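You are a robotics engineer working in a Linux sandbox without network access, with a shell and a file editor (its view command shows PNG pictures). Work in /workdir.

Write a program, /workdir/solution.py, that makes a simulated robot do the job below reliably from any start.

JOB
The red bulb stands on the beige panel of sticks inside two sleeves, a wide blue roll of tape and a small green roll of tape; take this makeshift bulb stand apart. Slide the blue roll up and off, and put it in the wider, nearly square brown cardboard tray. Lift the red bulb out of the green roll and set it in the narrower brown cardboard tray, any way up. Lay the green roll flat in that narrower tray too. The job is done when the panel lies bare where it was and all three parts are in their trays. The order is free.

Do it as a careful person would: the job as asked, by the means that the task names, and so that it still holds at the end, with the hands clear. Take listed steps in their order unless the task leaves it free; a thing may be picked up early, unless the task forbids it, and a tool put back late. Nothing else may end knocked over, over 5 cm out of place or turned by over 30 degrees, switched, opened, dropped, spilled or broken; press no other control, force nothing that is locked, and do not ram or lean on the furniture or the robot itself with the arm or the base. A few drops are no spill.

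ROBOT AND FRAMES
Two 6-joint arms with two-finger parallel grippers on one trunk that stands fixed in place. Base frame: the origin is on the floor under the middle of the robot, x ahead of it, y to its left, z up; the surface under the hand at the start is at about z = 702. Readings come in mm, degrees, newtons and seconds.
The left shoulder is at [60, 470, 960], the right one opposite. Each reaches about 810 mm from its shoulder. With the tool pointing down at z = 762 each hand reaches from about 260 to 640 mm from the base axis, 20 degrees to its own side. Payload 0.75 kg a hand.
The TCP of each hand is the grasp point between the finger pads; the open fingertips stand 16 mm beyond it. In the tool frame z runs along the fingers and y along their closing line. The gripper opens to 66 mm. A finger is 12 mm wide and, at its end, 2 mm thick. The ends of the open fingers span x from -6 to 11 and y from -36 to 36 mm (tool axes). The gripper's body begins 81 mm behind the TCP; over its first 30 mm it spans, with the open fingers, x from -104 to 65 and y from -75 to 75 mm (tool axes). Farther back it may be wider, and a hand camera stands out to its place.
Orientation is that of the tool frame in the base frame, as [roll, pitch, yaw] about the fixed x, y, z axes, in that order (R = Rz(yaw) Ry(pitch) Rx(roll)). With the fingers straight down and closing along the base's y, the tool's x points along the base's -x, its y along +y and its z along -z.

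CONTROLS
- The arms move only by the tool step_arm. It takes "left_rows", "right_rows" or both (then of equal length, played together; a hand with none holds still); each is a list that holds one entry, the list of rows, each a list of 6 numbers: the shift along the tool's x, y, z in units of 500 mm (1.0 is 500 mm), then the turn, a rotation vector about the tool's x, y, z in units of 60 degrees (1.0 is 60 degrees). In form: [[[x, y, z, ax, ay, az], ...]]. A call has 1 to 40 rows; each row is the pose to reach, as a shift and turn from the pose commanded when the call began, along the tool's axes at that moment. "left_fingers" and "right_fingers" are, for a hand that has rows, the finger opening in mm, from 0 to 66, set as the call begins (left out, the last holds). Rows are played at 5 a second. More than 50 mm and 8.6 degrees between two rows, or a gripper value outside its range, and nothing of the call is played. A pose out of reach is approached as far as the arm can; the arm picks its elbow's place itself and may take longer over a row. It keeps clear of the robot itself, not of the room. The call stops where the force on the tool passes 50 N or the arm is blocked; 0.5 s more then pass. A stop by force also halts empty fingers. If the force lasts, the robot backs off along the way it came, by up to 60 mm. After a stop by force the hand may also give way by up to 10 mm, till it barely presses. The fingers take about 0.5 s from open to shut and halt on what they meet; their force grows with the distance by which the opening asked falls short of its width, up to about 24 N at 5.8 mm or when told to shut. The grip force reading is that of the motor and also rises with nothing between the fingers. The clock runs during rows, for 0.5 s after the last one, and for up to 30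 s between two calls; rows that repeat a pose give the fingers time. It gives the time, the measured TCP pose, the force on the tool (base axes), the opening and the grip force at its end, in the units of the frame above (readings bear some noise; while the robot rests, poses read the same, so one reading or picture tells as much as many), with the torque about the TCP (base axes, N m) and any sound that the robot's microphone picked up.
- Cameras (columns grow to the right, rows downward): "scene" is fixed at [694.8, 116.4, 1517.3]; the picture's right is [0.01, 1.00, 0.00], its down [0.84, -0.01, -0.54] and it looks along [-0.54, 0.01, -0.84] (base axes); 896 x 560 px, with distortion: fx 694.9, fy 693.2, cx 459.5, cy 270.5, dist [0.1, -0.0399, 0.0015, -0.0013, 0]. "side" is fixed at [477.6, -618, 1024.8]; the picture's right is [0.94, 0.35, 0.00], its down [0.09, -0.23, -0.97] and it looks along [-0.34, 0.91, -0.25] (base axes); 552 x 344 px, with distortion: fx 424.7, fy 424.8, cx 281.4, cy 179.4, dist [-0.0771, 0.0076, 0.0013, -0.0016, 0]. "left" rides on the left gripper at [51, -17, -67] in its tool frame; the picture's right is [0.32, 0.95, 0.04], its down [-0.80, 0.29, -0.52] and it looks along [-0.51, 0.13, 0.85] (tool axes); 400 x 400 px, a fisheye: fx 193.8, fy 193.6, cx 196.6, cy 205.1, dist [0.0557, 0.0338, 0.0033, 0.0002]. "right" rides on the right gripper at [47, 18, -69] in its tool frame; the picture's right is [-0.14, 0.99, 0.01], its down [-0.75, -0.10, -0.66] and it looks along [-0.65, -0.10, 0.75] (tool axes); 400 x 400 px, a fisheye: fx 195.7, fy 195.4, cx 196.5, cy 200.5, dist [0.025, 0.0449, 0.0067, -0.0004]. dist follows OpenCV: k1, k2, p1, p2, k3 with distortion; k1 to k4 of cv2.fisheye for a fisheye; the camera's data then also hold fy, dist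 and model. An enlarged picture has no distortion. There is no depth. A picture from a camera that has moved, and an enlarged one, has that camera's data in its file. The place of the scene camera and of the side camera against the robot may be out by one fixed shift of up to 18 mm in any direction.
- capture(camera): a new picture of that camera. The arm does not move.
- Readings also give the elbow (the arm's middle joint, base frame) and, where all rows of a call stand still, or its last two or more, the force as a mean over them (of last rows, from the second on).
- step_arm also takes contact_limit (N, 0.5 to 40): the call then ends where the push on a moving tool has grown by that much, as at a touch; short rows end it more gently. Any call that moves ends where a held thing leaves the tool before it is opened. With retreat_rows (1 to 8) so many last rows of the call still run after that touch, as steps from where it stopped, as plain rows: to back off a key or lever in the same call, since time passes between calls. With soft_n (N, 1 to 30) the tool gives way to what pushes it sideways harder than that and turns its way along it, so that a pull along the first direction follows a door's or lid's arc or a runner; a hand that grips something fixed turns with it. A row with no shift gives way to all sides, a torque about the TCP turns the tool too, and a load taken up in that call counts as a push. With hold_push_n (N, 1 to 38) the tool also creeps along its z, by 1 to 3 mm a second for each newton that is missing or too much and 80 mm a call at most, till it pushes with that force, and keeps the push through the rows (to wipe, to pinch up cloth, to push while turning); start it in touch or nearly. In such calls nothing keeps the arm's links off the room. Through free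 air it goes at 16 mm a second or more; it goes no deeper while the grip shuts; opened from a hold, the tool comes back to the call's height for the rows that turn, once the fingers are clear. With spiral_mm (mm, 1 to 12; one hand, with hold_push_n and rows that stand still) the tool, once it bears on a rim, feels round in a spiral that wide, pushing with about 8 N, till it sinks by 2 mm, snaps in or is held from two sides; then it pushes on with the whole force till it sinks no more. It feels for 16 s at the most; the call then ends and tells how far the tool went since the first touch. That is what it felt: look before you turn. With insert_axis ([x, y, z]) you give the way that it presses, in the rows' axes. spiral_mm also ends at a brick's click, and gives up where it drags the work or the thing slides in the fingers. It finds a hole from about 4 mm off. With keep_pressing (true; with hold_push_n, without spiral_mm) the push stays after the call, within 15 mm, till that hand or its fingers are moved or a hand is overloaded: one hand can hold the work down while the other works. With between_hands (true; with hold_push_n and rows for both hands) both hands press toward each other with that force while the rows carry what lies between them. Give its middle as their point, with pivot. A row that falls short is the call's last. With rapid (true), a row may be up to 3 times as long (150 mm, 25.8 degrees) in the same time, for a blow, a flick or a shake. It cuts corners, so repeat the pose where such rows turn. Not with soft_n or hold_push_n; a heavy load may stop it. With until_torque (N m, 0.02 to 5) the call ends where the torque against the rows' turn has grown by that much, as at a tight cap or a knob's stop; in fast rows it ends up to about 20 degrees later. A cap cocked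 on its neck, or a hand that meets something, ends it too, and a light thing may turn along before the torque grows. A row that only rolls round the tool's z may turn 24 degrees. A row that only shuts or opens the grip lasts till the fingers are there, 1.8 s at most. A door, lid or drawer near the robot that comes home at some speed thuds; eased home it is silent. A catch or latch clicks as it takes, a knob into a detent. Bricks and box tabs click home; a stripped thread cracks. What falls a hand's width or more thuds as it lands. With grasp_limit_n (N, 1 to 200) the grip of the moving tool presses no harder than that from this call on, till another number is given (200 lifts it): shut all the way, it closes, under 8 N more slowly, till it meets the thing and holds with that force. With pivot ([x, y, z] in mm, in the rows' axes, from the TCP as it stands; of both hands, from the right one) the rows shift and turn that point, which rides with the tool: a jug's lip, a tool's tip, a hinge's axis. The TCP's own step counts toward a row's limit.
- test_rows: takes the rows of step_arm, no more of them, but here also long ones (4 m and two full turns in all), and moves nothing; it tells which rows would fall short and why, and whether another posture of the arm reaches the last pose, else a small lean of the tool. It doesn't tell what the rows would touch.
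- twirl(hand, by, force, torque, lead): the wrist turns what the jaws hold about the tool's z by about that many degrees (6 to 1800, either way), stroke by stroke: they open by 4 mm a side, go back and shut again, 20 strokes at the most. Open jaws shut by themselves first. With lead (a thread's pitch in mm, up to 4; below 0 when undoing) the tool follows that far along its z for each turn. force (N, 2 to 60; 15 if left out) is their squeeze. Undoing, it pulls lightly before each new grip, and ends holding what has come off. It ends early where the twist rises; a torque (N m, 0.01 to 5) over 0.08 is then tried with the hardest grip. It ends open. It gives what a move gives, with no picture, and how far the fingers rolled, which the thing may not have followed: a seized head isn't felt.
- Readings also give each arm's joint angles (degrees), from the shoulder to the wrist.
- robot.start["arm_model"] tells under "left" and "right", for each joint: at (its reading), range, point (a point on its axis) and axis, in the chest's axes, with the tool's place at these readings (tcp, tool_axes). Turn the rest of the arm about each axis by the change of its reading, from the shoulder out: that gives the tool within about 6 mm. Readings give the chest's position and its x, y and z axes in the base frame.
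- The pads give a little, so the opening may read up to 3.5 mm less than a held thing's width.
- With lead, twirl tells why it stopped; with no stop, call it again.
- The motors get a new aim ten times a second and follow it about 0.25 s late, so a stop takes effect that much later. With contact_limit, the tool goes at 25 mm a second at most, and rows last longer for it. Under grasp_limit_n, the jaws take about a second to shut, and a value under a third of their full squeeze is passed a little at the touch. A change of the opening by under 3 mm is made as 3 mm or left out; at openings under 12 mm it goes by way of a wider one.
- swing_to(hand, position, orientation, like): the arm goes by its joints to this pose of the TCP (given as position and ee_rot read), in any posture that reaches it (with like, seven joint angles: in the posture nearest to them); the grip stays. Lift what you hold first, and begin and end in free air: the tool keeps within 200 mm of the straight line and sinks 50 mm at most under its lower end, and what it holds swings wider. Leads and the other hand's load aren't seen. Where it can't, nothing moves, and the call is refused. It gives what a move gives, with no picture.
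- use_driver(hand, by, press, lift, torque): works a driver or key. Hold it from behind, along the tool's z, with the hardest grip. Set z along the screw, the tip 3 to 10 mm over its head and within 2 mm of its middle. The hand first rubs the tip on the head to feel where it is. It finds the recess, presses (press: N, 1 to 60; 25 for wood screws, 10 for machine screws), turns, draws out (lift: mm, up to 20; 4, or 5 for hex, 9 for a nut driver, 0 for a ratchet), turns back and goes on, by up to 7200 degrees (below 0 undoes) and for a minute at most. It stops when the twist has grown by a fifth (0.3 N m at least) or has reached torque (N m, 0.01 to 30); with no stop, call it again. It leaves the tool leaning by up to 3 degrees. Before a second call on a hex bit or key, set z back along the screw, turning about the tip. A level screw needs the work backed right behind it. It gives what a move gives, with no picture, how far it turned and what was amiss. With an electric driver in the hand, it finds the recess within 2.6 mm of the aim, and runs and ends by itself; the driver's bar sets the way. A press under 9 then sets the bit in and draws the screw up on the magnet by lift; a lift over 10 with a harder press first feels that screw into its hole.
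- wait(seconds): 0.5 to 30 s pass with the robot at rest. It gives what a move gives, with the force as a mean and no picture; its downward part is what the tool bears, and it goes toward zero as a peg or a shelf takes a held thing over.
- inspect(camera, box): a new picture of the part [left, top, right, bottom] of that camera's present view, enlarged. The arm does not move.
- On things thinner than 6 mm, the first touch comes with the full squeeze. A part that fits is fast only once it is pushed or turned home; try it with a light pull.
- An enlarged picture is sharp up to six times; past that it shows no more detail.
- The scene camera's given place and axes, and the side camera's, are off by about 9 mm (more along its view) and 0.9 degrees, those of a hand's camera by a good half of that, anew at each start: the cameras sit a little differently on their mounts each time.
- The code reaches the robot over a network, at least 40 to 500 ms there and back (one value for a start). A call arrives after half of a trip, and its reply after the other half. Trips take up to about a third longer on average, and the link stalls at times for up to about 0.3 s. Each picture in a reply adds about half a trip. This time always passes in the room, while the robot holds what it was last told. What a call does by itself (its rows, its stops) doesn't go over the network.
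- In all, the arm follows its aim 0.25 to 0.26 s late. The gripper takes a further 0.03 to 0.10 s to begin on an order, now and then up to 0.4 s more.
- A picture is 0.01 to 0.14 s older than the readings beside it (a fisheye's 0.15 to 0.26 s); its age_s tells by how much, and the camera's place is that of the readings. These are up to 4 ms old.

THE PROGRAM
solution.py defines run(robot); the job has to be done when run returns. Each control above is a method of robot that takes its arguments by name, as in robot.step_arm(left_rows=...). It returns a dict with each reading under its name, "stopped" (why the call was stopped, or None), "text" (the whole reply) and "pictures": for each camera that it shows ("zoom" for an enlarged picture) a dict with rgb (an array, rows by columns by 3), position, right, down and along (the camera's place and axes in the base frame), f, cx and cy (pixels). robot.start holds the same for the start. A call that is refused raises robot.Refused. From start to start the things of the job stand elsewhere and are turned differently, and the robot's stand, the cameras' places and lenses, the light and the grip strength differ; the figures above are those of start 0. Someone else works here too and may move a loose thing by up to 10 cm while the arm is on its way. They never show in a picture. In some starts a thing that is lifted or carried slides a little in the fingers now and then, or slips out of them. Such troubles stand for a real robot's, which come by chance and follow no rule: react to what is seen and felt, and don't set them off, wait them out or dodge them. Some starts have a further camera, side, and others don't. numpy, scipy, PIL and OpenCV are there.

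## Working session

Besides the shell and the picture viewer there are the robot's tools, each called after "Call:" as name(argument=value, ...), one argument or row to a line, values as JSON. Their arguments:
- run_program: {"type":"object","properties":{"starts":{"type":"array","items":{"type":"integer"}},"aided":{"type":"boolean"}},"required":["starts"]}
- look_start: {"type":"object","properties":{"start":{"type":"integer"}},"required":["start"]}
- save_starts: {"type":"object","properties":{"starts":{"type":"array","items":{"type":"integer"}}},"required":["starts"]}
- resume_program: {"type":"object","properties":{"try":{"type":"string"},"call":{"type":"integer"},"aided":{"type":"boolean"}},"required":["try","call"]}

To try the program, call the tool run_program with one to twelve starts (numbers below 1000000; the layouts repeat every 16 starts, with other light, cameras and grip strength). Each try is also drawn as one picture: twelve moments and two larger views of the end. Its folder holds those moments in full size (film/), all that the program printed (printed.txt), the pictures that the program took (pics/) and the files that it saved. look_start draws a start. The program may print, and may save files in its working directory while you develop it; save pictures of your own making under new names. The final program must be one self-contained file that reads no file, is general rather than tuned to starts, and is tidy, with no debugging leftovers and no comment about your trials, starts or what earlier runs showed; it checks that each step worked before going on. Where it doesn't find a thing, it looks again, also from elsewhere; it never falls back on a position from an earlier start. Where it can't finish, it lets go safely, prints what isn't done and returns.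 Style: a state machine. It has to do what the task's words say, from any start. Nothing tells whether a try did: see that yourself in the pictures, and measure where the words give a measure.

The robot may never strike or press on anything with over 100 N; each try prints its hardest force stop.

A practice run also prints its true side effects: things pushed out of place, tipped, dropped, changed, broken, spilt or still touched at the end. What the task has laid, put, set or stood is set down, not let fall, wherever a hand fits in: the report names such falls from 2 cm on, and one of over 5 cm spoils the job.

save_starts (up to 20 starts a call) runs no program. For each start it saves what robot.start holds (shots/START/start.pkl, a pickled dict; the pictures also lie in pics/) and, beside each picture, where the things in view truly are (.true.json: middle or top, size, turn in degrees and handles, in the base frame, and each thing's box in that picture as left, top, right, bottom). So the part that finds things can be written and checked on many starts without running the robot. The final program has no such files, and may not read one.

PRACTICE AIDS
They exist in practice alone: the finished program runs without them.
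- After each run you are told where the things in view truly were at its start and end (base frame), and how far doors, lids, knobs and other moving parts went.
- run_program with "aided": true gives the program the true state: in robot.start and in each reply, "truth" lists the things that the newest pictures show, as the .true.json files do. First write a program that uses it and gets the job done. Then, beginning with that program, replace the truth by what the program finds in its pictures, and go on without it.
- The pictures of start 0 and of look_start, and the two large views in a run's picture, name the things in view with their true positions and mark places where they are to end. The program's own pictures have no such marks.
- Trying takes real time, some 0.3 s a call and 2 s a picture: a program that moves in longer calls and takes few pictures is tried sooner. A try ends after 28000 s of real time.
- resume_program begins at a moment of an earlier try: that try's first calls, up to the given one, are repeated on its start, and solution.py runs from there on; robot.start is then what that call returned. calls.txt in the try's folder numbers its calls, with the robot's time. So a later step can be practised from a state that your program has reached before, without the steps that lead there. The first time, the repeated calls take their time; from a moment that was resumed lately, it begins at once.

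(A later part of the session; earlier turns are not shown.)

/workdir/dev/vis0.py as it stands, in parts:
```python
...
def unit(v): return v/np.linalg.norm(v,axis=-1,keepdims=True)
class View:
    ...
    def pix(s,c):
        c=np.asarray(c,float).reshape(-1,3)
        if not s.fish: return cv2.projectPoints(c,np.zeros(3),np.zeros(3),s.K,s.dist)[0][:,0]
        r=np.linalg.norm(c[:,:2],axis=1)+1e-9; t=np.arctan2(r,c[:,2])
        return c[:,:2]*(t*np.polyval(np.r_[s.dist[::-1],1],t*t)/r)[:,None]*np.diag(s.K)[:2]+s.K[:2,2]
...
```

View /workdir/pics/z.png

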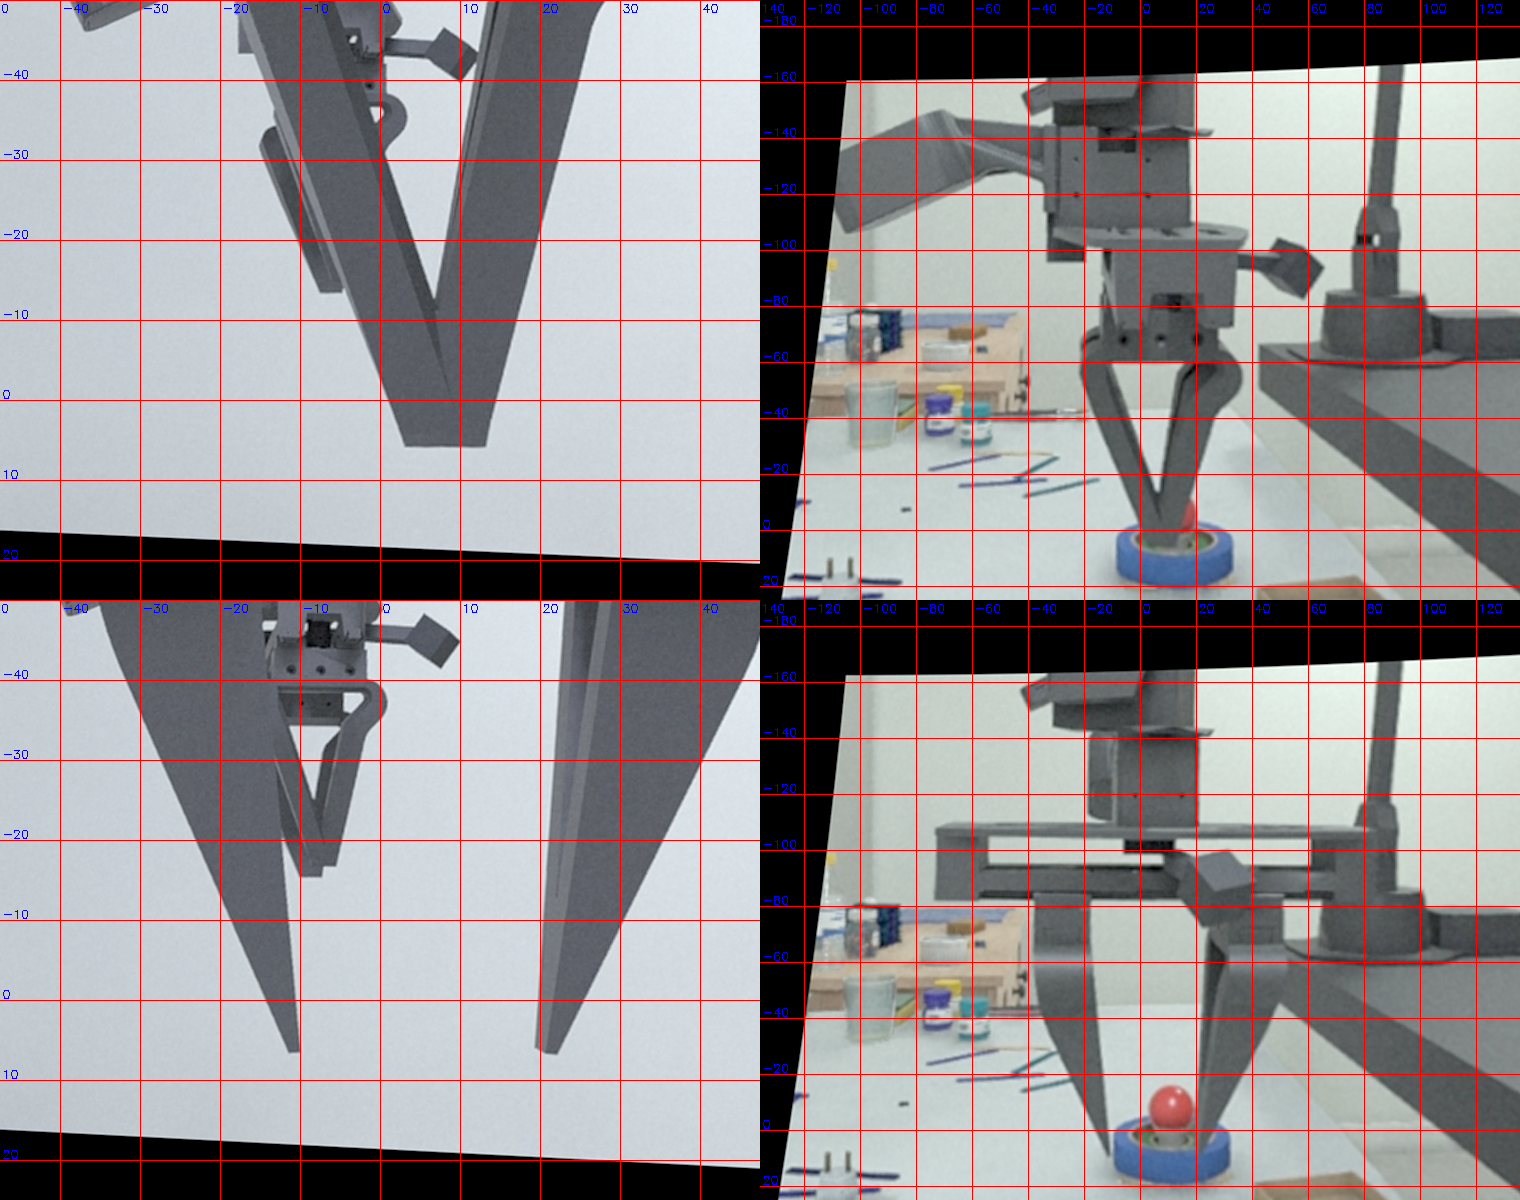

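```bash
cd /workdir; cat > dev/an4.py <<'E'
import sys,pickle,os; sys.path.insert(0,'dev')
from vis0 import *
np.set_printoptions(precision=2,suppress=True,linewidth=200)
G0=np.array([-1.8,8.2,0,1.5,16,.38,.25,.07,.47])
def verts(G,gap,s,up=36):
    x0,x1,y0,y1,z,a,b,c,d=G
    return np.array([[x,s*(gap/2+y),z-h] for h in(0,up) for x in(x0-a*h,x1+b*h) for y in(y0+c*h,y1+d*h)])
def samples(G,gap,o,A):
    out=[]
    for s in(-1,1):
        V=verts(G,gap,s); c=(V-o)@A; hull=cv2.convexHull((c[:,:2]/c[:,2:]).astype(np.float32),returnPoints=False)[:,0]
        for i,j in zip(hull,np.roll(hull,-1)):
            L=np.linalg.norm(V[i]-V[j])
            if min(i,j)>=4 or L<4: continue
            out+=[(s,i,j,t) for t in np.linspace(.15,.85,8)]
    return out
def pts(G,gap,S,dt=0):
    V={s:verts(G,gap,s) for s in(-1,1)}
    return np.array([V[s][i]+(t+dt)*(V[s][j]-V[s][i]) for s,i,j,t in S])
def cal(v,o,A,gap,G):
    g=np.clip(v.im.max(2),.2,.6); S=samples(G,gap,o,A); P=pts(G,gap,S); t=unit(v.pix((pts(G,gap,S,.01)-o)@A)-v.pix((P-o)@A)); n=np.c_[t[:,1],-t[:,0]]
    grid=np.stack(np.meshgrid(*[np.arange(-18,18.1,1.5)]*3),-1).reshape(-1,3)
    uv=v.pix((P[None]-o-grid[:,None])@A).reshape(len(grid),-1,2); f=lambda q,im=g:map_coordinates(im,[q[...,1],q[...,0]],order=1)
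    sc=(f(uv+2.5*n)-f(uv-2.5*n)).mean(1); o=o+grid[sc.argmax()]
    for it in range(3):
        S=samples(G,gap,o,A); P=pts(G,gap,S); uv=v.pix((P-o)@A); t=unit(v.pix((pts(G,gap,S,.01)-o)@A)-uv); n=np.c_[t[:,1],-t[:,0]]
        ts=np.arange(-4,4.1,.25); pr=f(uv[:,None]+ts[:,None]*n[:,None],v.im.mean(2)); d=np.maximum(np.diff(pr),0)**2; off=(d*(ts[1:]-.125)).sum(1)/(d.sum(1)+1e-9); w=(pr[:,-1]-pr.min(1)>.35)*1.
        e=uv+off[:,None]*n
        sol=least_squares(lambda o:w*((v.pix((P-o)@A)-e)*n).sum(1),o,loss='cauchy',f_scale=.5); o=sol.x
    return o,S,e,n,w,sol.fun.std(),sc.max()
data=[]
for s in sorted(int(x) for x in os.listdir('shots')):
    d=pickle.load(open(f'shots/{s}/start.pkl','rb'))
    for h in('left','right'):
        v=View(d['pictures'][h]); R=Ro.from_euler('xyz',d[h+'_ee_rot'],degrees=True).as_matrix(); data.append((v,R.T@(v.pos-d[h+'_position']),R.T@v.axes,66.))
G=G0.copy()
for rnd in range(3):
    C=[cal(*d,G) for d in data]; H=np.diag(1/np.array([3,3,.3,1,3,.03,.03,.01,.03])**2); b=H@(G0-G)
    for (v,o0,A,gap),(o,S,e,n,w,sd,sc) in zip(data,C):
        if sd>.9 or w.mean()<.7: continue
        def r(x):
            return np.r_[w*((v.pix((pts(x[:9],gap,S)-x[9:12])@A@Ro.from_rotvec(x[12:],degrees=True).as_matrix())-e)*n).sum(1)/.5,(x[9:12]-o0)/4,x[12:]/.35]
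        x=np.r_[G,o,0,0,0]; r0=r(x); J=np.array([(r(x+1e-4*k)-r0)/1e-4 for k in np.eye(15)]).T
        Q=np.eye(len(r0))-J[:,9:]@np.linalg.pinv(J[:,9:]); H+=J[:,:9].T@Q@J[:,:9]; b-=J[:,:9].T@Q@r0
    dd=np.array([c[0]-d[1] for c,d in zip(C,data)]); print(G,'shift mean',dd.mean(0),'sd',dd.std(0),'max',np.abs(dd).max(0),'res',np.percentile([c[5] for c in C],[50,90,100]),np.percentile([c[6] for c in C],[0,10,50]))
    G=G+np.linalg.solve(H,b)
print(G,dd[[0,2,16]])
D=pickle.load(open('runs/006_start0/log.pkl','rb'))
for e in D['log'][4:]:
    c=cal(View(e['pic']),data[0][1],data[0][2],e['r']['left_finger_gap'],G); print(e['r']['left_finger_gap'],c[0]-data[0][1],c[5])
E
python3 dev/an4.py
```

```text
[-1.8   8.2   0.    1.5  16.    0.38  0.25  0.07  0.47] shift mean [-0.46  1.01  1.31] sd [4.93 3.57 6.29] max [13.94 15.14 24.32] res [1.13 1.42 1.65] [0.08 0.27 0.3 ]
[-3.52  6.16 -0.07  0.9  18.    0.38  0.2   0.08  0.44] shift mean [-3.42  0.95  2.93] sd [4.68 3.46 5.5 ] max [16.46 14.48 14.09] res [0.45 0.73 0.92] [0.09 0.32 0.35]
[ 0.53  9.94 -0.83  1.26 13.68  0.35  0.2   0.09  0.42] shift mean [-0.14  0.97  0.35] sd [4.6  3.4  5.46] max [13.05 14.47 15.13] res [0.32 0.69 0.82] [0.1  0.32 0.35]
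[ 0.62 10.02 -0.86  1.23 13.55  0.35  0.2   0.09  0.42] [[ 0.36  7.42  3.25]
 [-6.11  1.19  4.95]
 [-5.15 14.47  4.91]]
66.0 [0.45 7.41 3.17] 0.4058290991708978
40.0 [-0.2   7.64  4.47] 0.46410643939025
20.0 [-2.34  8.26  8.83] 0.7253195048680271
8.0 [-7.86  9.79 19.81] 1.119360226884353
0.0 [-12.85  10.75  28.92] 0.21571573071080774
65.5 [0.41 7.39 3.31] 0.4294809038570204
```

```bash
cd /workdir; sed -i 's/^G0=.*/G0=np.array([-.8,8.9,.1,2.2,16,.35,.2,.09,.42])/; s/\[3,3,.3,1,3,/[3,3,.001,1,.001,/' dev/an4.py; python3 dev/an4.py | tail -10
```

```text
[-0.84  8.83  0.1   2.32 16.    0.35  0.21  0.09  0.42] shift mean [-0.07  0.97  0.33] sd [4.74 3.46 5.65] max [13.31 14.32 15.62] res [0.3  0.69 0.89] [0.1  0.33 0.35]
[-0.85  8.81  0.1   2.38 16.    0.35  0.2   0.09  0.42] [[ 0.45  7.11  3.31]
 [-6.17  0.96  5.01]
 [-5.28 14.32  4.95]]
66.0 [0.48 7.08 3.34] 0.4233723920749063
40.0 [0.63 7.08 3.08] 0.3608430729867501
20.0 [0.48 7.17 3.61] 0.47445859438151283
8.0 [0.69 7.11 3.23] 0.3799581709331874
0.0 [-14.42  10.64  33.55] 0.25055750857536124
65.5 [0.46 7.05 3.46] 0.44222123168843375
```

```bash
cd /workdir; mkdir -p src; cat > src/p1_vision.py <<'E'
"""Take the makeshift bulb stand apart and put its three parts into their trays.

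A Kalman filter holds the places of the things together with the errors of the
arms and cameras; every picture refines it through the things' coloured outlines.
A state machine (class Job) moves one part after the other: bulb, blue roll, green
roll. Where no single arm reaches both a part and its tray, the part is set down on
a free piece of the table for the other arm. Units are mm and degrees.
"""
from collections import namedtuple

import cv2
import numpy as np
from scipy.linalg import block_diag
from scipy.ndimage import map_coordinates
from scipy.optimize import least_squares
from scipy.spatial.transform import Rotation

UP = np.array([0.0, 0.0, 1.0])
OPEN = 66.0                               # widest opening of the fingers
TIP = np.array([4.0, 0.0, 16.0])          # middle between the fingertips, tool frame
WORK_ZONE = np.array([[150.0, -600.0, 600.0], [850.0, 600.0, 980.0]])


# ------------------------------------------------------------------ geometry

def norm(v):
    return np.linalg.norm(v, axis=-1)


def unit(v):
    return v / (norm(v)[..., None] + 1e-12)


def wrap(angle):
    return (angle + 180.0) % 360.0 - 180.0


def turn(vector):
    return Rotation.from_rotvec(vector, degrees=True).as_matrix()


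def level(heading):
    """Level unit vector(s) of the given heading(s)."""
    h = np.radians(heading)
    return np.stack([np.cos(h), np.sin(h), np.zeros_like(h)], -1)


def heading_of(v):
    return np.degrees(np.arctan2(v[..., 1], v[..., 0]))


def attitude(heading, lean):
    """Tool axes. The hand camera is on the side of `heading`, the fingers close level,
    and they point towards `heading` by the angle `lean` from straight down."""
    heading, lean = np.broadcast_arrays(heading, np.radians(lean))
    ahead, c, s = level(heading), np.cos(lean)[..., None], np.sin(lean)[..., None]
    return np.stack([c * ahead + s * UP, level(heading - 90.0), s * ahead - c * UP], -1)


def grid(*axes):
    """All combinations of the given values, one to a row."""
    return np.stack(np.meshgrid(*axes, indexing="ij"), -1).reshape(-1, len(axes)).astype(float)


def finger_corners(gap, side, heights):
    """Corners of a finger's cross-sections at these heights over its tip, tool frame."""
    return np.array([[x, side * (gap / 2 + y), TIP[2] - h] for h in heights
                     for x in (-0.85 - 0.35 * h, 8.8 + 0.2 * h)
                     for y in (0.1 + 0.09 * h, 2.4 + 0.42 * h)])


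def prism_distance(outline, height):
    """Signed distance to a prism, from the distances to its outline and over its top."""
    outside = np.hypot(np.maximum(outline, 0), np.maximum(height, 0))
    return outside + np.minimum(np.maximum(outline, height), 0)


def cut(origin, rays, z):
    """Where rays meet a level plane."""
    return origin[:2] + rays[:, :2] * ((z - origin[2]) / np.minimum(rays[:, 2:], -1e-3))


# -------------------------------------------------------------------- vision

def sample(image, pixels):
    return map_coordinates(image, [pixels[..., 1], pixels[..., 0]], order=1)


class View:
    """One picture: its lens, its colour masks and their outlines."""

    def __init__(self, picture):
        self.position = np.array(picture["position"], float)
        u, _, vt = np.linalg.svd(np.column_stack([picture[k] for k in ("right", "down", "along")]))
        self.axes = u @ vt
        self.focal = np.array([picture["f"], picture.get("fy", picture["f"])], float)
        self.centre = np.array([picture["cx"], picture["cy"]], float)
        self.dist = np.array(picture.get("dist", np.zeros(5)), float)
        self.fisheye = picture.get("model") == "fisheye"

        image = cv2.GaussianBlur(np.asarray(picture["rgb"], np.float32), (0, 0), 0.8)
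        pixels = image[::4, ::4].reshape(-1, 3)
        dimmest = pixels.min(1)
        white = np.median(pixels[dimmest >= np.percentile(dimmest, 85)], 0)
        image /= np.maximum(white, 1).astype(np.float32)
        red, green, blue = cv2.split(image)
        hue, sat, value = cv2.split(cv2.cvtColor(image, cv2.COLOR_RGB2HSV))
        self.grey = image.mean(2)
        self.tones = {"red": red - green, "blue": blue - red, "green": green - red, "brown": red - blue}
        self.masks = {
            "red": ((hue < 14) | (hue > 340)) & (sat > 0.5) & (value > 0.18),
            "blue": (hue > 208) & (hue < 238) & (sat > 0.42) & (value > 0.14),
            "green": (hue > 95) & (hue < 168) & (sat > 0.3) & (sat * value > 0.04),
            "brown": (hue > 15) & (hue < 52) & (sat > 0.22) & (sat < 0.8) & (sat * value > 0.06),
            "white": (sat < 0.18) & (value > 0.42),
        }

    def _radius(self, angle):
        """Distance from the picture's centre, in focal lengths, of a ray at this angle."""
        if self.fisheye:
            return angle * np.polyval(np.r_[self.dist[::-1], 1], angle ** 2)
        r = np.tan(angle)
        return r * np.polyval(np.r_[self.dist[[4, 1, 0]], 1], r ** 2)

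    def _skew(self, xy):
        """Tangential part of the distortion."""
        if self.fisheye:
            return 0.0
        p = self.dist[[3, 2]]
        return 2 * xy * (xy @ p)[..., None] + (xy ** 2).sum(-1, keepdims=True) * p

    @property
    def _widest(self):
        return 1.5 if self.fisheye else 0.87

    def rays(self, pixels):
        """Unit rays in the camera's frame."""
        xy = (pixels - self.centre) / self.focal
        xy = xy - self._skew(xy)
        angles = np.linspace(0, self._widest, 400)
        angle = np.interp(norm(xy), self._radius(angles), angles)[..., None]
        return np.concatenate([unit(xy) * np.sin(angle), np.cos(angle)], -1)

    def pixels(self, points):
        """Pixels of points given in the camera's frame."""
        angle = np.minimum(np.arctan2(norm(points[..., :2]), points[..., 2]), self._widest)
        xy = unit(points[..., :2]) * self._radius(angle)[..., None]
        return (xy + self._skew(xy)) * self.focal + self.centre

    def contours(self, colour, mode=cv2.RETR_LIST):
        mask = cv2.morphologyEx(self.masks[colour].astype(np.uint8), cv2.MORPH_OPEN, np.ones((3, 3)))
        found = cv2.findContours(mask, mode, cv2.CHAIN_APPROX_NONE)[0]
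        return mask, [c[:, 0] for c in found if cv2.contourArea(c) > 30]

    def outline(self, colour):
        """Rays through the edges of a colour, and rays one pixel outside of these."""
        mask, contours = self.contours(colour)
        points = np.vstack(contours + [np.zeros((0, 2), int)])[::2]
        points = points[((points > 3) & (points < np.array(mask.shape[::-1]) - 4)).all(1)]
        slopes = np.gradient(cv2.GaussianBlur(mask.astype(np.float32), (0, 0), 1.5))
        outward = -unit(np.stack(slopes[::-1], -1)[points[:, 1], points[:, 0]])
        steps = np.arange(-2.5, 3.6, 0.25)
        profile = sample(self.tones[colour], points[:, None] + steps[:, None] * outward[:, None])
        profile = np.maximum.accumulate(np.maximum(profile, 0)[:, ::-1], 1)
        share = (profile - profile[:, :1]) / (profile[:, -1:] - profile[:, :1] + 1e-6)
        shift = steps[0] + 0.25 * (np.clip((share - 0.3) / 0.4, 0, 1).sum(1, keepdims=True) - 0.5)
        edges = points + shift * outward
        return self.rays(edges), self.rays(edges + outward)

    def evidence(self, colour):
        """+1 where the colour shows, -1 where something that would lie under it shows."""
        below = self.masks["white"] | (self.masks["brown"] & (colour != "brown"))
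        return self.masks[colour].astype(np.float32) - below

    def red_spots_on_blue(self):
        """Round red spots with blue around them: (ray, sine of the apparent radius)."""
        spots = []
        for contour in self.contours("red", cv2.RETR_EXTERNAL)[1]:
            (u, v), r = cv2.minEnclosingCircle(contour)
            area = cv2.contourArea(contour)
            around = self.masks["blue"][max(0, int(v - 4 * r)):int(v + 4 * r),
                                        max(0, int(u - 4 * r)):int(u + 4 * r)]
            if area > 0.55 * np.pi * r * r and around.sum() > 0.7 * area:
                ray = self.rays(np.array([u, v]))
                spots.append((ray, np.percentile(norm(np.cross(self.rays(contour), ray)), 75)))
        return spots


def place_camera_by_fingers(views, position, axes):
    """A hand camera's true place in the tool frame, from the outline of the open fingers
    in several views. None if the fingers do not stand out."""
    view, grey = views[0], np.max([v.grey for v in views], 0)

    def silhouette(origin):
        points, ahead = [], []
        for side in (-1, 1):
            corners = finger_corners(OPEN, side, (0, 36))
            seen = (corners - origin) @ axes
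            hull = cv2.convexHull((seen[:, :2] / seen[:, 2:]).astype(np.float32), returnPoints=False)[:, 0]
            for i, j in zip(hull, np.roll(hull, -1)):
                edge = corners[j] - corners[i]
                if min(i, j) < 4 and norm(edge) > 4:
                    points.append(corners[i] + np.linspace(0.15, 0.85, 8)[:, None] * edge)
                    ahead.append(points[-1] + 0.01 * edge)
        points = np.vstack(points)
        along = unit(project(np.vstack(ahead), origin) - project(points, origin))
        return points, along[:, ::-1] * [1, -1]

    def project(points, origin):
        return view.pixels((points - origin) @ axes)

    points, outward = silhouette(position)
    places = position + grid(*[np.arange(-19.5, 20, 1.5)] * 3)
    pixels, clipped = project(points, places[:, None]), np.clip(grey, 0.2, 0.6)
    contrast = sample(clipped, pixels + 2.5 * outward) - sample(clipped, pixels - 2.5 * outward)
    position = places[contrast.mean(1).argmax()]
    steps = np.arange(-4, 4.1, 0.25)
    for _ in range(3):
        points, outward = silhouette(position)
        pixels = project(points, position)
        profile = sample(grey, pixels[:, None] + steps[:, None] * outward[:, None])
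        rise = np.maximum(np.diff(profile), 0) ** 2
        edges = pixels + outward * (rise @ (steps[1:] - 0.125) / (rise.sum(1) + 1e-9))[:, None]
        clear = profile[:, -1] - profile.min(1) > 0.3
        fit = least_squares(lambda o: clear * ((project(points, o) - edges) * outward).sum(1),
                            position, loss="cauchy", f_scale=0.5)
        position = fit.x
    return position if clear.mean() > 0.7 and fit.fun.std() < 1.3 else None
E
cat > src/p2_world.py <<'E'


# -------------------------------------------------------------------- things

class Belief:
    """Mean and covariance of all that is estimated."""

    def __init__(self):
        self.mean, self.cov = np.zeros(0), np.zeros((0, 0))

    def add(self, mean, sigma):
        first = len(self.mean)
        self.mean = np.r_[self.mean, mean]
        self.cov = block_diag(self.cov, np.diag(np.square(sigma)))
        return np.arange(first, len(self.mean))

    def reset(self, slots, mean, sigma):
        self.fade(slots, 0.0, sigma)
        self.mean[slots] = mean

    def fade(self, slots, keep, sigma):
        self.mean[slots] *= keep
        self.cov[slots] *= keep
        self.cov[:, slots] *= keep
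        self.cov[slots, slots] += np.square(sigma)

    def update(self, slots, mean, cov):
        """Take over a new estimate of some slots; the others follow by their correlation."""
        old = self.cov[np.ix_(slots, slots)]
        gain = np.linalg.solve(old, self.cov[slots]).T
        self.mean = self.mean + gain @ (mean - self.mean[slots])
        self.cov = self.cov - gain @ (old - cov) @ gain.T
        self.cov = (self.cov + self.cov.T) / 2


def fit_edges(misses, mean, cov, start, scale, rounds):
    """Robust Gauss-Newton fit of pixel misses under a prior: mean, covariance, surprise."""
    root = np.linalg.cholesky(cov)
    z = np.linalg.solve(root, start - mean)
    for _ in range(rounds):
        x = mean + root @ z
        r = misses(x)
        jacobian = np.array([misses(x + 1e-4 * column) - r for column in root.T]).T / 1e-4
        # Neighbouring edge points err alike, so an outline counts as 30 points of 0.5 px,
        # and most of a miss that they all share is put down to blur.
        weight = min(1.0, 30 / len(r)) / 0.5 ** 2 / (1 + (r / scale) ** 2)
        shared = weight / np.sqrt(weight.sum() + 1 / 0.25 ** 2)
        weighed = weight[:, None] * jacobian - np.outer(shared, shared @ jacobian)
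        curvature = jacobian.T @ weighed + np.eye(len(z))
        z = z - np.linalg.solve(curvature, weighed.T @ r + z)
    return mean + root @ z, root @ np.linalg.solve(curvature, root.T), z @ z


class Thing:
    """Something on the table. Its values: the table's height, the scale of the workplace,
    its own size, x, y, height over the table (before scaling), two tilts and yaw."""
    SIZE, PLACE = 2, slice(3, 9)
    YAWS = (0.0,)

    def __init__(self, name, colour, belief, shared, size, spread):
        self.name, self.colour, self.belief, self.known = name, colour, belief, False
        self.slots = np.r_[shared, belief.add([size, 500, 0, 0, 0, 0, 0], [spread * size] + [1] * 6)]

    @property
    def values(self):
        return self.belief.mean[self.slots]

    def frame(self, values=None):
        """Origin, axes and size."""
        table, scale, size, x, y, height, *tilts, yaw = self.values if values is None else values
        return np.array([x, y, table + scale * height]), turn([*tilts, 0]) @ turn(yaw * UP), scale * size

    @property
    def position(self):
        return self.frame()[0]

    @property
    def size(self):
        return self.values[1] * self.values[2]

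    def put(self, position, axis, sigma):
        """Believe the thing to be at this place, its axis along `axis`."""
        table, scale = self.values[:2]
        tilts = unit(np.cross(UP, axis))[:2] * np.degrees(np.arccos(np.clip(axis[2], -1, 1)))
        self.belief.reset(self.slots[self.PLACE],
                          [*position[:2], (position[2] - table) / scale, *tilts, 0], sigma)

    def misses(self, values, origin, rays):
        """For each of the thing's outlines: how far the rays pass outside of it."""
        centre, axes, size = self.frame(values)
        return size * np.array(self.outlines((origin - centre) @ axes / size, rays @ axes))

    def distance(self, points):
        centre, axes, size = self.frame()
        return size * self.solid((points - centre) @ axes / size)


class Roll(Thing):
    """A roll of tape. Origin in the middle of its underside; shape in outer radii."""
    LOOSE = (30, 30, 4, 5, 5, 0.01)

    def __init__(self, *args, height, hole, core):
        super().__init__(*args)
        self.height, self.hole, self.core = height, hole, core

    def outlines(self, origin, rays):
        top = cut(origin, rays, self.height)
        down = cut(origin, rays, 0.0) - top
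        depth = np.clip(-(top * down).sum(1) / ((down ** 2).sum(1) + 1e-9), 0, 1)
        return [norm(top + depth[:, None] * down) - 1, self.core - norm(top), norm(top) - 1]

    def footprint(self, xy):
        return np.maximum(norm(xy) - 1, self.core - norm(xy))

    def solid(self, p):
        r = norm(p[..., :2])
        return prism_distance(np.maximum(r - 1, self.hole - r), p[..., 2] - self.height)

    def skin(self, axis):
        """Points (from the origin) and radii of balls that stand for the thing."""
        first = unit(np.cross(axis, [0.0, 1.0, 0.0]))
        rim = level(np.arange(0, 360, 15.0))[:, :2] @ [first, np.cross(axis, first)]
        return self.size * np.vstack([rim, self.hole * rim[::3]]), np.zeros(32)


class Bulb(Thing):
    """Origin in the middle of the globe, the axis from the cap to the globe; shape in globe radii."""
    LOOSE = (30, 30, 15, 0.01, 0.01, 0.01)
    BALLS = np.array([[0.0, 1.0], [0.75, 0.72], [1.25, 0.56], [1.8, 0.56]])   # along the neck, radius
    height = 0.0

    def outlines(self, origin, rays):
        return [norm(np.cross(rays, origin)) - 0.99]

    def footprint(self, xy):
        return norm(xy) - 1

    def solid(self, p):
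        return np.min([norm(p + along * UP) - radius for along, radius in self.BALLS], 0)

    def skin(self, axis):
        return -self.size * self.BALLS[:, :1] * axis, self.size * self.BALLS[:, 1]


class Tray(Thing):
    """Origin in the middle of its underside; shape in half lengths."""
    LOOSE = (30, 30, 0.7, 0.5, 0.5, 20)
    YAWS = np.arange(0, 180, 6.0)
    WALL = 0.036

    def __init__(self, *args, width, height, floor):
        super().__init__(*args)
        self.half, self.height, self.floor = np.array([1.0, width]), height, floor

    def outlines(self, origin, rays):
        top, foot = cut(origin, rays, self.height), cut(origin, rays, 0.0)
        return [self.footprint(top + np.linspace(0, 1, 13)[:, None, None] * (foot - top)).min(0)]

    def footprint(self, xy):
        return (np.abs(xy) - self.half).max(-1)

    def solid(self, p):
        wall = np.abs(self.footprint(p[..., :2]) + self.WALL / 2) - self.WALL / 2
        return prism_distance(wall, p[..., 2] - self.height)

    def room(self, points):
        """How far points lie within the walls, seen from above."""
        centre, axes, size = self.frame()
        return -size * (self.footprint(((points - centre) @ axes)[..., :2] / size) + self.WALL)


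class FixedCamera:
    def __init__(self, name, belief):
        self.name, self.slots = name, belief.add(np.zeros(6), [10] * 3 + [0.7] * 3)

    def begin_view(self):
        pass

    def eye(self, view):
        """The camera's true place and axes as a function of its errors."""
        return lambda errors: (view.position + errors[:3], turn(errors[3:]) @ view.axes)


class World:
    """The things of the job, and how pictures correct what is believed about them."""

    def __init__(self):
        self.belief = belief = Belief()
        self.shared = shared = belief.add([750.0, 1.0], [80.0, 0.07])
        self.bulb = Bulb("red bulb", "red", belief, shared, 21.9, 0.015)
        self.blue = Roll("blue roll", "blue", belief, shared, 55.0, 0.015, height=0.445, hole=0.67, core=0.73)
        self.green = Roll("green roll", "green", belief, shared, 30.0, 0.05, height=0.62, hole=0.53, core=0.61)
        self.wide = Tray("wide tray", "brown", belief, shared, 83.7, 0.015, width=0.793, height=0.165, floor=0.03)
        self.narrow = Tray("narrow tray", "brown", belief, shared, 81.2, 0.015, width=0.576, height=0.265, floor=0.045)
        self.parts = [self.bulb, self.blue, self.green]
        self.trays = [self.wide, self.narrow]
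        self.things = [self.blue, self.bulb, self.green] + self.trays

    @property
    def table(self):
        return self.belief.mean[self.shared[0]]

    def find_stand(self, views):
        """Triangulate the red spot that two or more views show on blue."""
        spots = [(i, v.position, v.axes @ ray, sine) for i, v in enumerate(views)
                 for ray, sine in v.red_spots_on_blue()]
        if len(spots) < 2:
            return False
        owners, origins, rays, sines = map(np.array, zip(*spots))

        def misses(point):
            to = point - origins
            return np.c_[(to - rays * norm(to)[:, None]) / 15, np.log(norm(to) * sines / self.bulb.size) / 0.12]

        best, support = None, 1
        for start in origins + rays * (self.bulb.size / sines)[:, None]:
            point = least_squares(lambda p: misses(p).ravel(), start, loss="cauchy", f_scale=2).x
            count = len(set(owners[norm(misses(point)) < 3.5]))
            if count > support and (WORK_ZONE[0] < point).all() and (point < WORK_ZONE[1]).all():
                best, support = point, count
        if best is None:
            return False
        self.belief.reset(self.shared, [best[2] - 51.4, 1.0], [30.0, 0.07])
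        for part, height, spread in ((self.bulb, 51.4, 1.5), (self.blue, 3.9, 0.5), (self.green, 3.9, 0.5)):
            self.belief.reset(part.slots[part.PLACE], [*best[:2], height, 0, 0, 0], [25, 25, spread, 0.3, 0.3, 0.01])
            part.known = True
        return True

    def search(self, thing, view, origin, axes, reach):
        """The thing's values at the place where its footprint best matches its colour."""
        centre, _, size = thing.frame()
        cell = max(1.5, size / 22)
        rim, span = int((1.3 * size + 14) / cell), int(reach / cell)

        def square(n):
            return grid(*[cell * np.arange(-n, n + 1)] * 2).reshape(2 * n + 1, 2 * n + 1, 2)

        points = centre + np.insert(square(rim + span), 2, thing.height * size, axis=-1)
        evidence = sample(view.evidence(thing.colour), view.pixels((points - origin) @ axes))
        shifts, best = square(span), (0.45, None)
        penalty = 0.25 * np.minimum(1, norm(shifts) / 25)
        for tray in self.trays:
            if thing in self.trays and tray is not thing and tray.known:
                penalty = penalty + 2.0 * (tray.room(points[rim:-rim, rim:-rim]) > -20)
        for yaw in thing.YAWS:
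            off = size * thing.footprint(square(rim) @ turn((thing.values[-1] + yaw) * UP)[:2, :2] / size)
            inside, around = off < 0, (off > 3) & (off < 14)
            template = (inside / inside.sum() - around / around.sum()).astype(np.float32)
            score = cv2.matchTemplate(evidence, template, cv2.TM_CCORR) - penalty - 0.05 * (yaw != 0)
            if score.max() > best[0]:
                best = score.max(), np.r_[0, 0, 0, shifts.reshape(-1, 2)[score.argmax()], 0, 0, 0, yaw]
        return None if best[1] is None else thing.values + best[1]

    def trace(self, thing, view, origin, axes, values):
        """Fit the thing alone to the outline of its colour, beginning at `values`. Gives the new
        values, the share of the way round that was seen, and the misses of the edge points."""
        rays, beside = view.outline(thing.colour)
        sigma = np.r_[0.01, 1e-4, 0.01, np.maximum(np.minimum(thing.LOOSE, 10), [10, 10, 10, 0, 0, 0])]
        cov = self.belief.cov[np.ix_(thing.slots, thing.slots)] + np.diag(sigma ** 2)
        start = values
        for gate in (8.0, 4.0, 2.0, 1.2):
            miss = thing.misses(values, origin, rays @ axes.T)
            per_pixel = thing.misses(values, origin, beside @ axes.T) - miss
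            pixel = norm(thing.frame(values)[0] - origin) / view.focal[0]
            pixels_off = np.where(per_pixel > 0.4 * pixel, np.abs(miss) / np.maximum(per_pixel, 1e-6), np.inf)
            limit = max(gate / pixel, 1.2 + gate / 4)
            near = np.flatnonzero(pixels_off.min(0) < limit)
            if len(near) < 10:
                return values, 0.0, None
            curve = pixels_off.argmin(0)[near]

            def misses(v, o=origin, a=axes):
                return thing.misses(v, o, rays[near] @ a.T)[curve, np.arange(len(near))] / per_pixel[curve, near]

            values = fit_edges(misses, start, cov, values, limit / 2.5, 2)[0]
        centre, _, size = thing.frame(values)
        around = heading_of(cut(origin, rays[near] @ axes.T, centre[2] + thing.height * size) - centre[:2])
        return values, len(np.unique(around // 15)) / 24, misses

    def observe(self, thing, camera, view):
        """Look for a thing in a view and learn from it. Gives the share of it that was seen."""
        belief, eye, count = self.belief, camera.eye(view), len(thing.slots)
        origin, axes = eye(belief.mean[camera.slots])
        values = self.search(thing, view, origin, axes, 140 if thing.known else 480)
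        if values is None:
            return 0.0
        values, share, misses = self.trace(thing, view, origin, axes, values)
        if share < 0.3:
            return 0.0
        slots, place = np.r_[thing.slots, camera.slots], thing.slots[thing.PLACE]

        def fit():
            return fit_edges(lambda x: misses(x[:count], *eye(x[count:])), belief.mean[slots],
                             belief.cov[np.ix_(slots, slots)], np.r_[values, belief.mean[camera.slots]], 1.0, 4)

        if thing.known:
            belief.fade(place[:2], 1.0, 0.3)
            mean, cov, surprise = fit()
            if surprise < 25:
                belief.update(slots, mean, cov)
                return share
        if share < 0.55:
            return 0.0
        # The thing is new, or it has been moved: forget its place, if that explains the view.
        before = belief.mean.copy(), belief.cov.copy()
        belief.reset(place, np.r_[values[3:5], thing.values[5:8], values[8]], thing.LOOSE)
        mean, cov, surprise = fit()
        if surprise > 30:
            belief.mean, belief.cov = before
            return 0.0
        belief.update(slots, mean, cov)
        thing.known = True
        return share

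    def learn(self, camera, view, held=None):
        camera.begin_view()
        return {thing: self.observe(thing, camera, view) for thing in self.things if thing is not held}
E
cat > src/p3_arm.py <<'E'


# ---------------------------------------------------------------------- arms

class Pose(namedtuple("Pose", "position heading lean")):
    """A true pose of the tool, or an array of such."""

    @property
    def axes(self):
        return attitude(self.heading, self.lean)

    def moved(self, shift):
        return self._replace(position=self.position + shift)


class Setback(Exception):
    """A step did not work."""


class Arm:
    """One arm with its camera: kinematics, the errors of its readings, and moves that
    make up for the friction in its joints."""
    # Joint offsets, base shift, the camera's shift and turn, and an error that passes with the posture.
    ERRORS = np.r_[1.0, 0.7, 0.7, 2.2, 2.2, 2.2, [4.0] * 3, [0.5] * 3, [0.4] * 3, [0.8] * 3, [0.4] * 3]
    PASSING = slice(15, 21)

    def __init__(self, robot, name, belief):
        self.robot, self.name, self.belief = robot, name, belief
        self.slots = belief.add(np.zeros(len(self.ERRORS)), self.ERRORS)
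        model = robot.start["arm_model"][name]
        shoulder, elbow, wrist = np.array(model["point"])[[1, 3, 5]]
        self.shoulder = shoulder + robot.start["chest position"]
        self.upper, self.fore, self.hand = norm(np.array([elbow - shoulder, wrist - elbow, model["tcp"] - wrist]))
        outward = (elbow - shoulder) @ level(heading_of(wrist - shoulder))
        self.crank = np.degrees(np.arctan2(outward, elbow[2] - shoulder[2])) - model["at"][1]
        self.limits = np.delete(model["range"], 2, 0).T
        # A joint's aim has to lead it by `leads` (downwards, upwards) before it moves.
        self.leads = np.array([[-0.15, -1.3, -0.45, -0.1, -0.25, -0.2], [0.15, 0.7, 0.55, 0.1, 0.25, 0.2]])
        self.lead = np.zeros(6)
        self.read(robot.start)
        position, axes = self.forward(self.joints)
        view = View(robot.start["pictures"][name])
        self.mount = (view.position - position) @ axes, axes.T @ view.axes
        self.lens = None

    def read(self, reply):
        axes = Rotation.from_euler("xyz", reply[self.name + "_ee_rot"], degrees=True).as_matrix()
        self.joints = self.inverse(np.array(reply[self.name + "_position"]), axes)
        self.gap = reply[self.name + "_finger_gap"]

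    def forward(self, joints):
        swing, shoulder, elbow = joints[..., 0], joints[..., 1:2], joints[..., 2:3]
        forearm = Rotation.from_euler("ZY", np.concatenate([joints[..., :1], shoulder + elbow], -1), degrees=True)
        axes = (forearm * Rotation.from_euler("ZYZ", joints[..., 3:], degrees=True)).as_matrix()
        slope = np.radians(shoulder + self.crank)
        upper = self.upper * (np.sin(slope) * level(swing) + np.cos(slope) * UP)
        return self.shoulder + upper + self.fore * forearm.apply(UP) + self.hand * axes[..., 2], axes

    def inverse(self, position, axes):
        """Joint angles of a read pose; out of reach the arm is stretched out."""
        wrist = position - self.hand * axes[..., 2] - self.shoulder
        span, upper, fore = norm(wrist), self.upper, self.fore
        bend = np.arccos(np.clip((span ** 2 - upper ** 2 - fore ** 2) / (2 * upper * fore), -1, 1))
        slope = np.arccos(wrist[..., 2] / span) - np.arctan2(fore * np.sin(bend), upper + fore * np.cos(bend))
        swing, slope, bend = heading_of(wrist), np.degrees(slope), np.degrees(bend)
        forearm = Rotation.from_euler("ZY", np.stack([swing, slope + bend], -1), degrees=True)
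        m = forearm.inv().as_matrix() @ axes
        rest = np.degrees([np.arctan2(m[..., 1, 2], m[..., 0, 2]), np.arccos(np.clip(m[..., 2, 2], -1, 1)),
                           np.arctan2(m[..., 2, 1], -m[..., 2, 0])])
        return np.stack([swing, slope - self.crank, bend + self.crank, *rest], -1)

    def true_frame(self, joints=None, errors=None):
        """Where the tool truly is at these joint readings."""
        errors = self.belief.mean[self.slots] if errors is None else errors
        position, axes = self.forward((self.joints if joints is None else joints) + errors[:6])
        return position + errors[6:9] + errors[15:18], turn(errors[18:21]) @ axes

    def joints_for(self, pose):
        errors = self.belief.mean[self.slots]
        return self.inverse(pose.position - errors[6:9] - errors[15:18], turn(-errors[18:21]) @ pose.axes) - errors[:6]

    def spare(self, joints):
        """Degrees left before a joint's end, a stretched elbow or a straight wrist."""
        low, high = self.limits + [[1.5], [-1.5]]
        low[[2, 4]] = self.crank + 10, 8
        return np.minimum(joints - low, high - joints).min(-1)

    @property
    def pose(self):
        position, axes = self.true_frame()
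        return Pose(position, heading_of(axes[:, 1]) + 90, np.degrees(np.arctan2(axes[2, 0], -axes[2, 2])))

    def begin_view(self):
        self.belief.fade(self.slots[self.PASSING], 0.6, 0.8 * self.ERRORS[self.PASSING])

    def eye(self, view):
        """The camera's true place and axes as a function of the arm's errors."""
        read_axes = view.axes @ self.mount[1].T
        joints = self.inverse(view.position - read_axes @ self.mount[0], read_axes)

        def eye(errors):
            position, axes = self.true_frame(joints, errors)
            twist = turn(errors[12:15])
            return position + axes @ (TIP + twist @ (self.lens - TIP) + errors[9:12]), axes @ twist @ self.mount[1]
        return eye

    def path(self, start, goal, step):
        """Joint angles of a way on which the wrist goes straight and the tool's height and lean
        change evenly; None if there is none."""
        first, last = (p.position - self.hand * p.axes[:, 2] * [1, 1, 0] for p in (start, goal))
        short, lean = wrap(goal.heading - start.heading), goal.lean - start.lean
        for swing in (short, short - 360 * np.sign(short)):
            count = int(max(norm(goal.position - start.position) / step, np.hypot(swing, lean) / min(7, step / 3))) + 1
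            t = np.linspace(0, 1, count + 1)
            poses = Pose(first + t[:, None] * (last - first), start.heading + t * swing, start.lean + t * lean)
            joints = self.joints_for(poses.moved(self.hand * poses.axes[..., 2] * [1, 1, 0]))
            spare = self.spare(joints)
            if spare.min() > min(0, spare[0]) - 0.7 and np.abs(np.diff(joints, axis=0)).max() < 30:
                return joints[1:]
        return None

    def play(self, path, **options):
        """Go through these joint angles; raises Setback if the arm is stopped."""
        aims, previous, lead = [self.joints + self.lead], self.joints, self.lead
        for joints in path:
            lead = np.clip(lead + 6 * (joints - previous), np.minimum(self.leads[0], lead), np.maximum(self.leads[1], lead))
            if len(aims) == 1:
                aims.append(previous + 0.2 * self.lead + 0.8 * lead)
            aims.append(np.clip(joints + lead, *(self.limits + [[0.3], [-0.3]])))
            moved, previous = joints - previous, joints
        aims = self.thicken(np.array(aims + aims[-1:]))
        for first in range(0, len(aims) - 1, 40):
            positions, axes = self.forward(aims[first:first + 41])
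            turns = Rotation.from_matrix(axes[0].T @ axes[1:]).as_rotvec(degrees=True)
            rows = np.c_[(positions[1:] - positions[0]) @ axes[0] / 500, turns / 60]
            reply = self.robot.step_arm(**{self.name + "_rows": [rows.tolist()]}, **options)
            self.read(reply)
            if reply["stopped"]:
                self.lead = np.zeros(6)
                raise Setback(reply["stopped"])
        self.lead = np.clip(aims[-1] - self.joints, *(self.leads + [[-0.5], [0.5]]))
        for leads, sign in zip(self.leads, (-1, 1)):
            dragged = (sign * moved > 0.1) & (sign * (lead - leads) >= 0)
            leads[dragged] += 0.7 * (self.lead - leads)[dragged]
        self.leads.sort(0)

    def thicken(self, aims):
        """Put further aims between those that lie too far apart for one row."""
        positions, axes = self.forward(aims)
        turns = np.degrees(Rotation.from_matrix(axes[:-1].transpose(0, 2, 1) @ axes[1:]).magnitude())
        counts = np.maximum(norm(np.diff(positions, axis=0)) / 47, turns / 8.2).astype(int) + 1
        return np.vstack([aims[:1]] + [np.linspace(a, b, n + 1)[1:] for a, b, n in zip(aims, aims[1:], counts)])

    def go(self, goal, step=30.0):
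        path = self.path(self.pose, goal, step)
        if path is None:
            raise Setback("the %s arm finds no way" % self.name)
        self.play(path)

    def settle(self, goal, within, step=8.0):
        """Go to a pose and correct until the tool is near enough. Gives the error that is left."""
        for _ in range(4):
            self.go(goal, step)
            if norm(self.pose.position - goal.position) < within:
                break
        return self.pose.position - goal.position

    def set_fingers(self, gap, force=200.0):
        """Open or shut the fingers, the arm at rest."""
        self.read(self.robot.step_arm(**{self.name + "_rows": [[[0.0] * 6] * 6], self.name + "_fingers": float(gap)},
                                      grasp_limit_n=force))
E
cat > dev/t1.py <<'E'
import pickle,sys,time,os,json,glob,types
exec(''.join(open(f).read() for f in sorted(glob.glob('src/p[123]*.py'))))
np.set_printoptions(precision=1,suppress=True,linewidth=220)
NAMES={'red bulb':'red night bulb','blue roll':'masking tape','green roll':'insulating tape','wide tray':'stick tray','narrow tray':'bulb tray'}
def errs(w,th):
    o=''
    for t in w.things:
        T=th[NAMES[t.name]]; c=np.array(T['centre']); s=T['size'][0]/2
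        c[2]+= T['size'][2]/2-s if t is w.bulb else -T['size'][2]/2
        o+=' %s'%np.r_[t.position-c,t.size-s] if t.known else ' [unknown]'
    return o
if __name__=='__main__':
  for run in sys.argv[1:]:
    D=pickle.load(open(run+'/log.pkl','rb')); th={t['name']:t for t in D['start']['truth'] if 'centre' in t}
    w=World(); rob=types.SimpleNamespace(start=D['start']); L=Arm(rob,'left',w.belief); cams={k:FixedCamera(k,w.belief) for k in('scene','side')}
    V=[(cams[k],View(D['start']['pictures'][k])) for k in cams]+[(L,View(D['start']['pictures']['left']))]+[(L,View(e['pic'])) for e in D['log']]
    L.lens=place_camera_by_fingers([v for c,v in V[2:5]],*L.mount); print(L.lens-L.mount[0],L.joints,L.crank,L.upper,L.fore,L.hand)
    print(w.find_stand([v for c,v in V[:4]]),errs(w,th))
    for i,(c,v) in enumerate(V):
        t=time.time(); s=w.learn(c,v)
        if i<5 or i%3==0: print(c.name[:4],np.array(list(s.values())),errs(w,th),'%.1fs'%(time.time()-t))
    print(w.belief.mean[L.slots])
E
python3 dev/t1.py runs/005_start0 runs/005_start1 runs/005_start8
```

```text
[0.4 7.1 3.3] [-25.7  -0.2  92.2  -0.1  88.6 -25.6] 11.228458027998055 305.89001291313843 299.93714341508286 199.7133445716635
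True  [ 3.4 -0.5 -1.1  3.5] [ 3.4 -0.5  1.9  1.4] [ 3.4 -0.5 -0.6  0.5] [unknown] [unknown]
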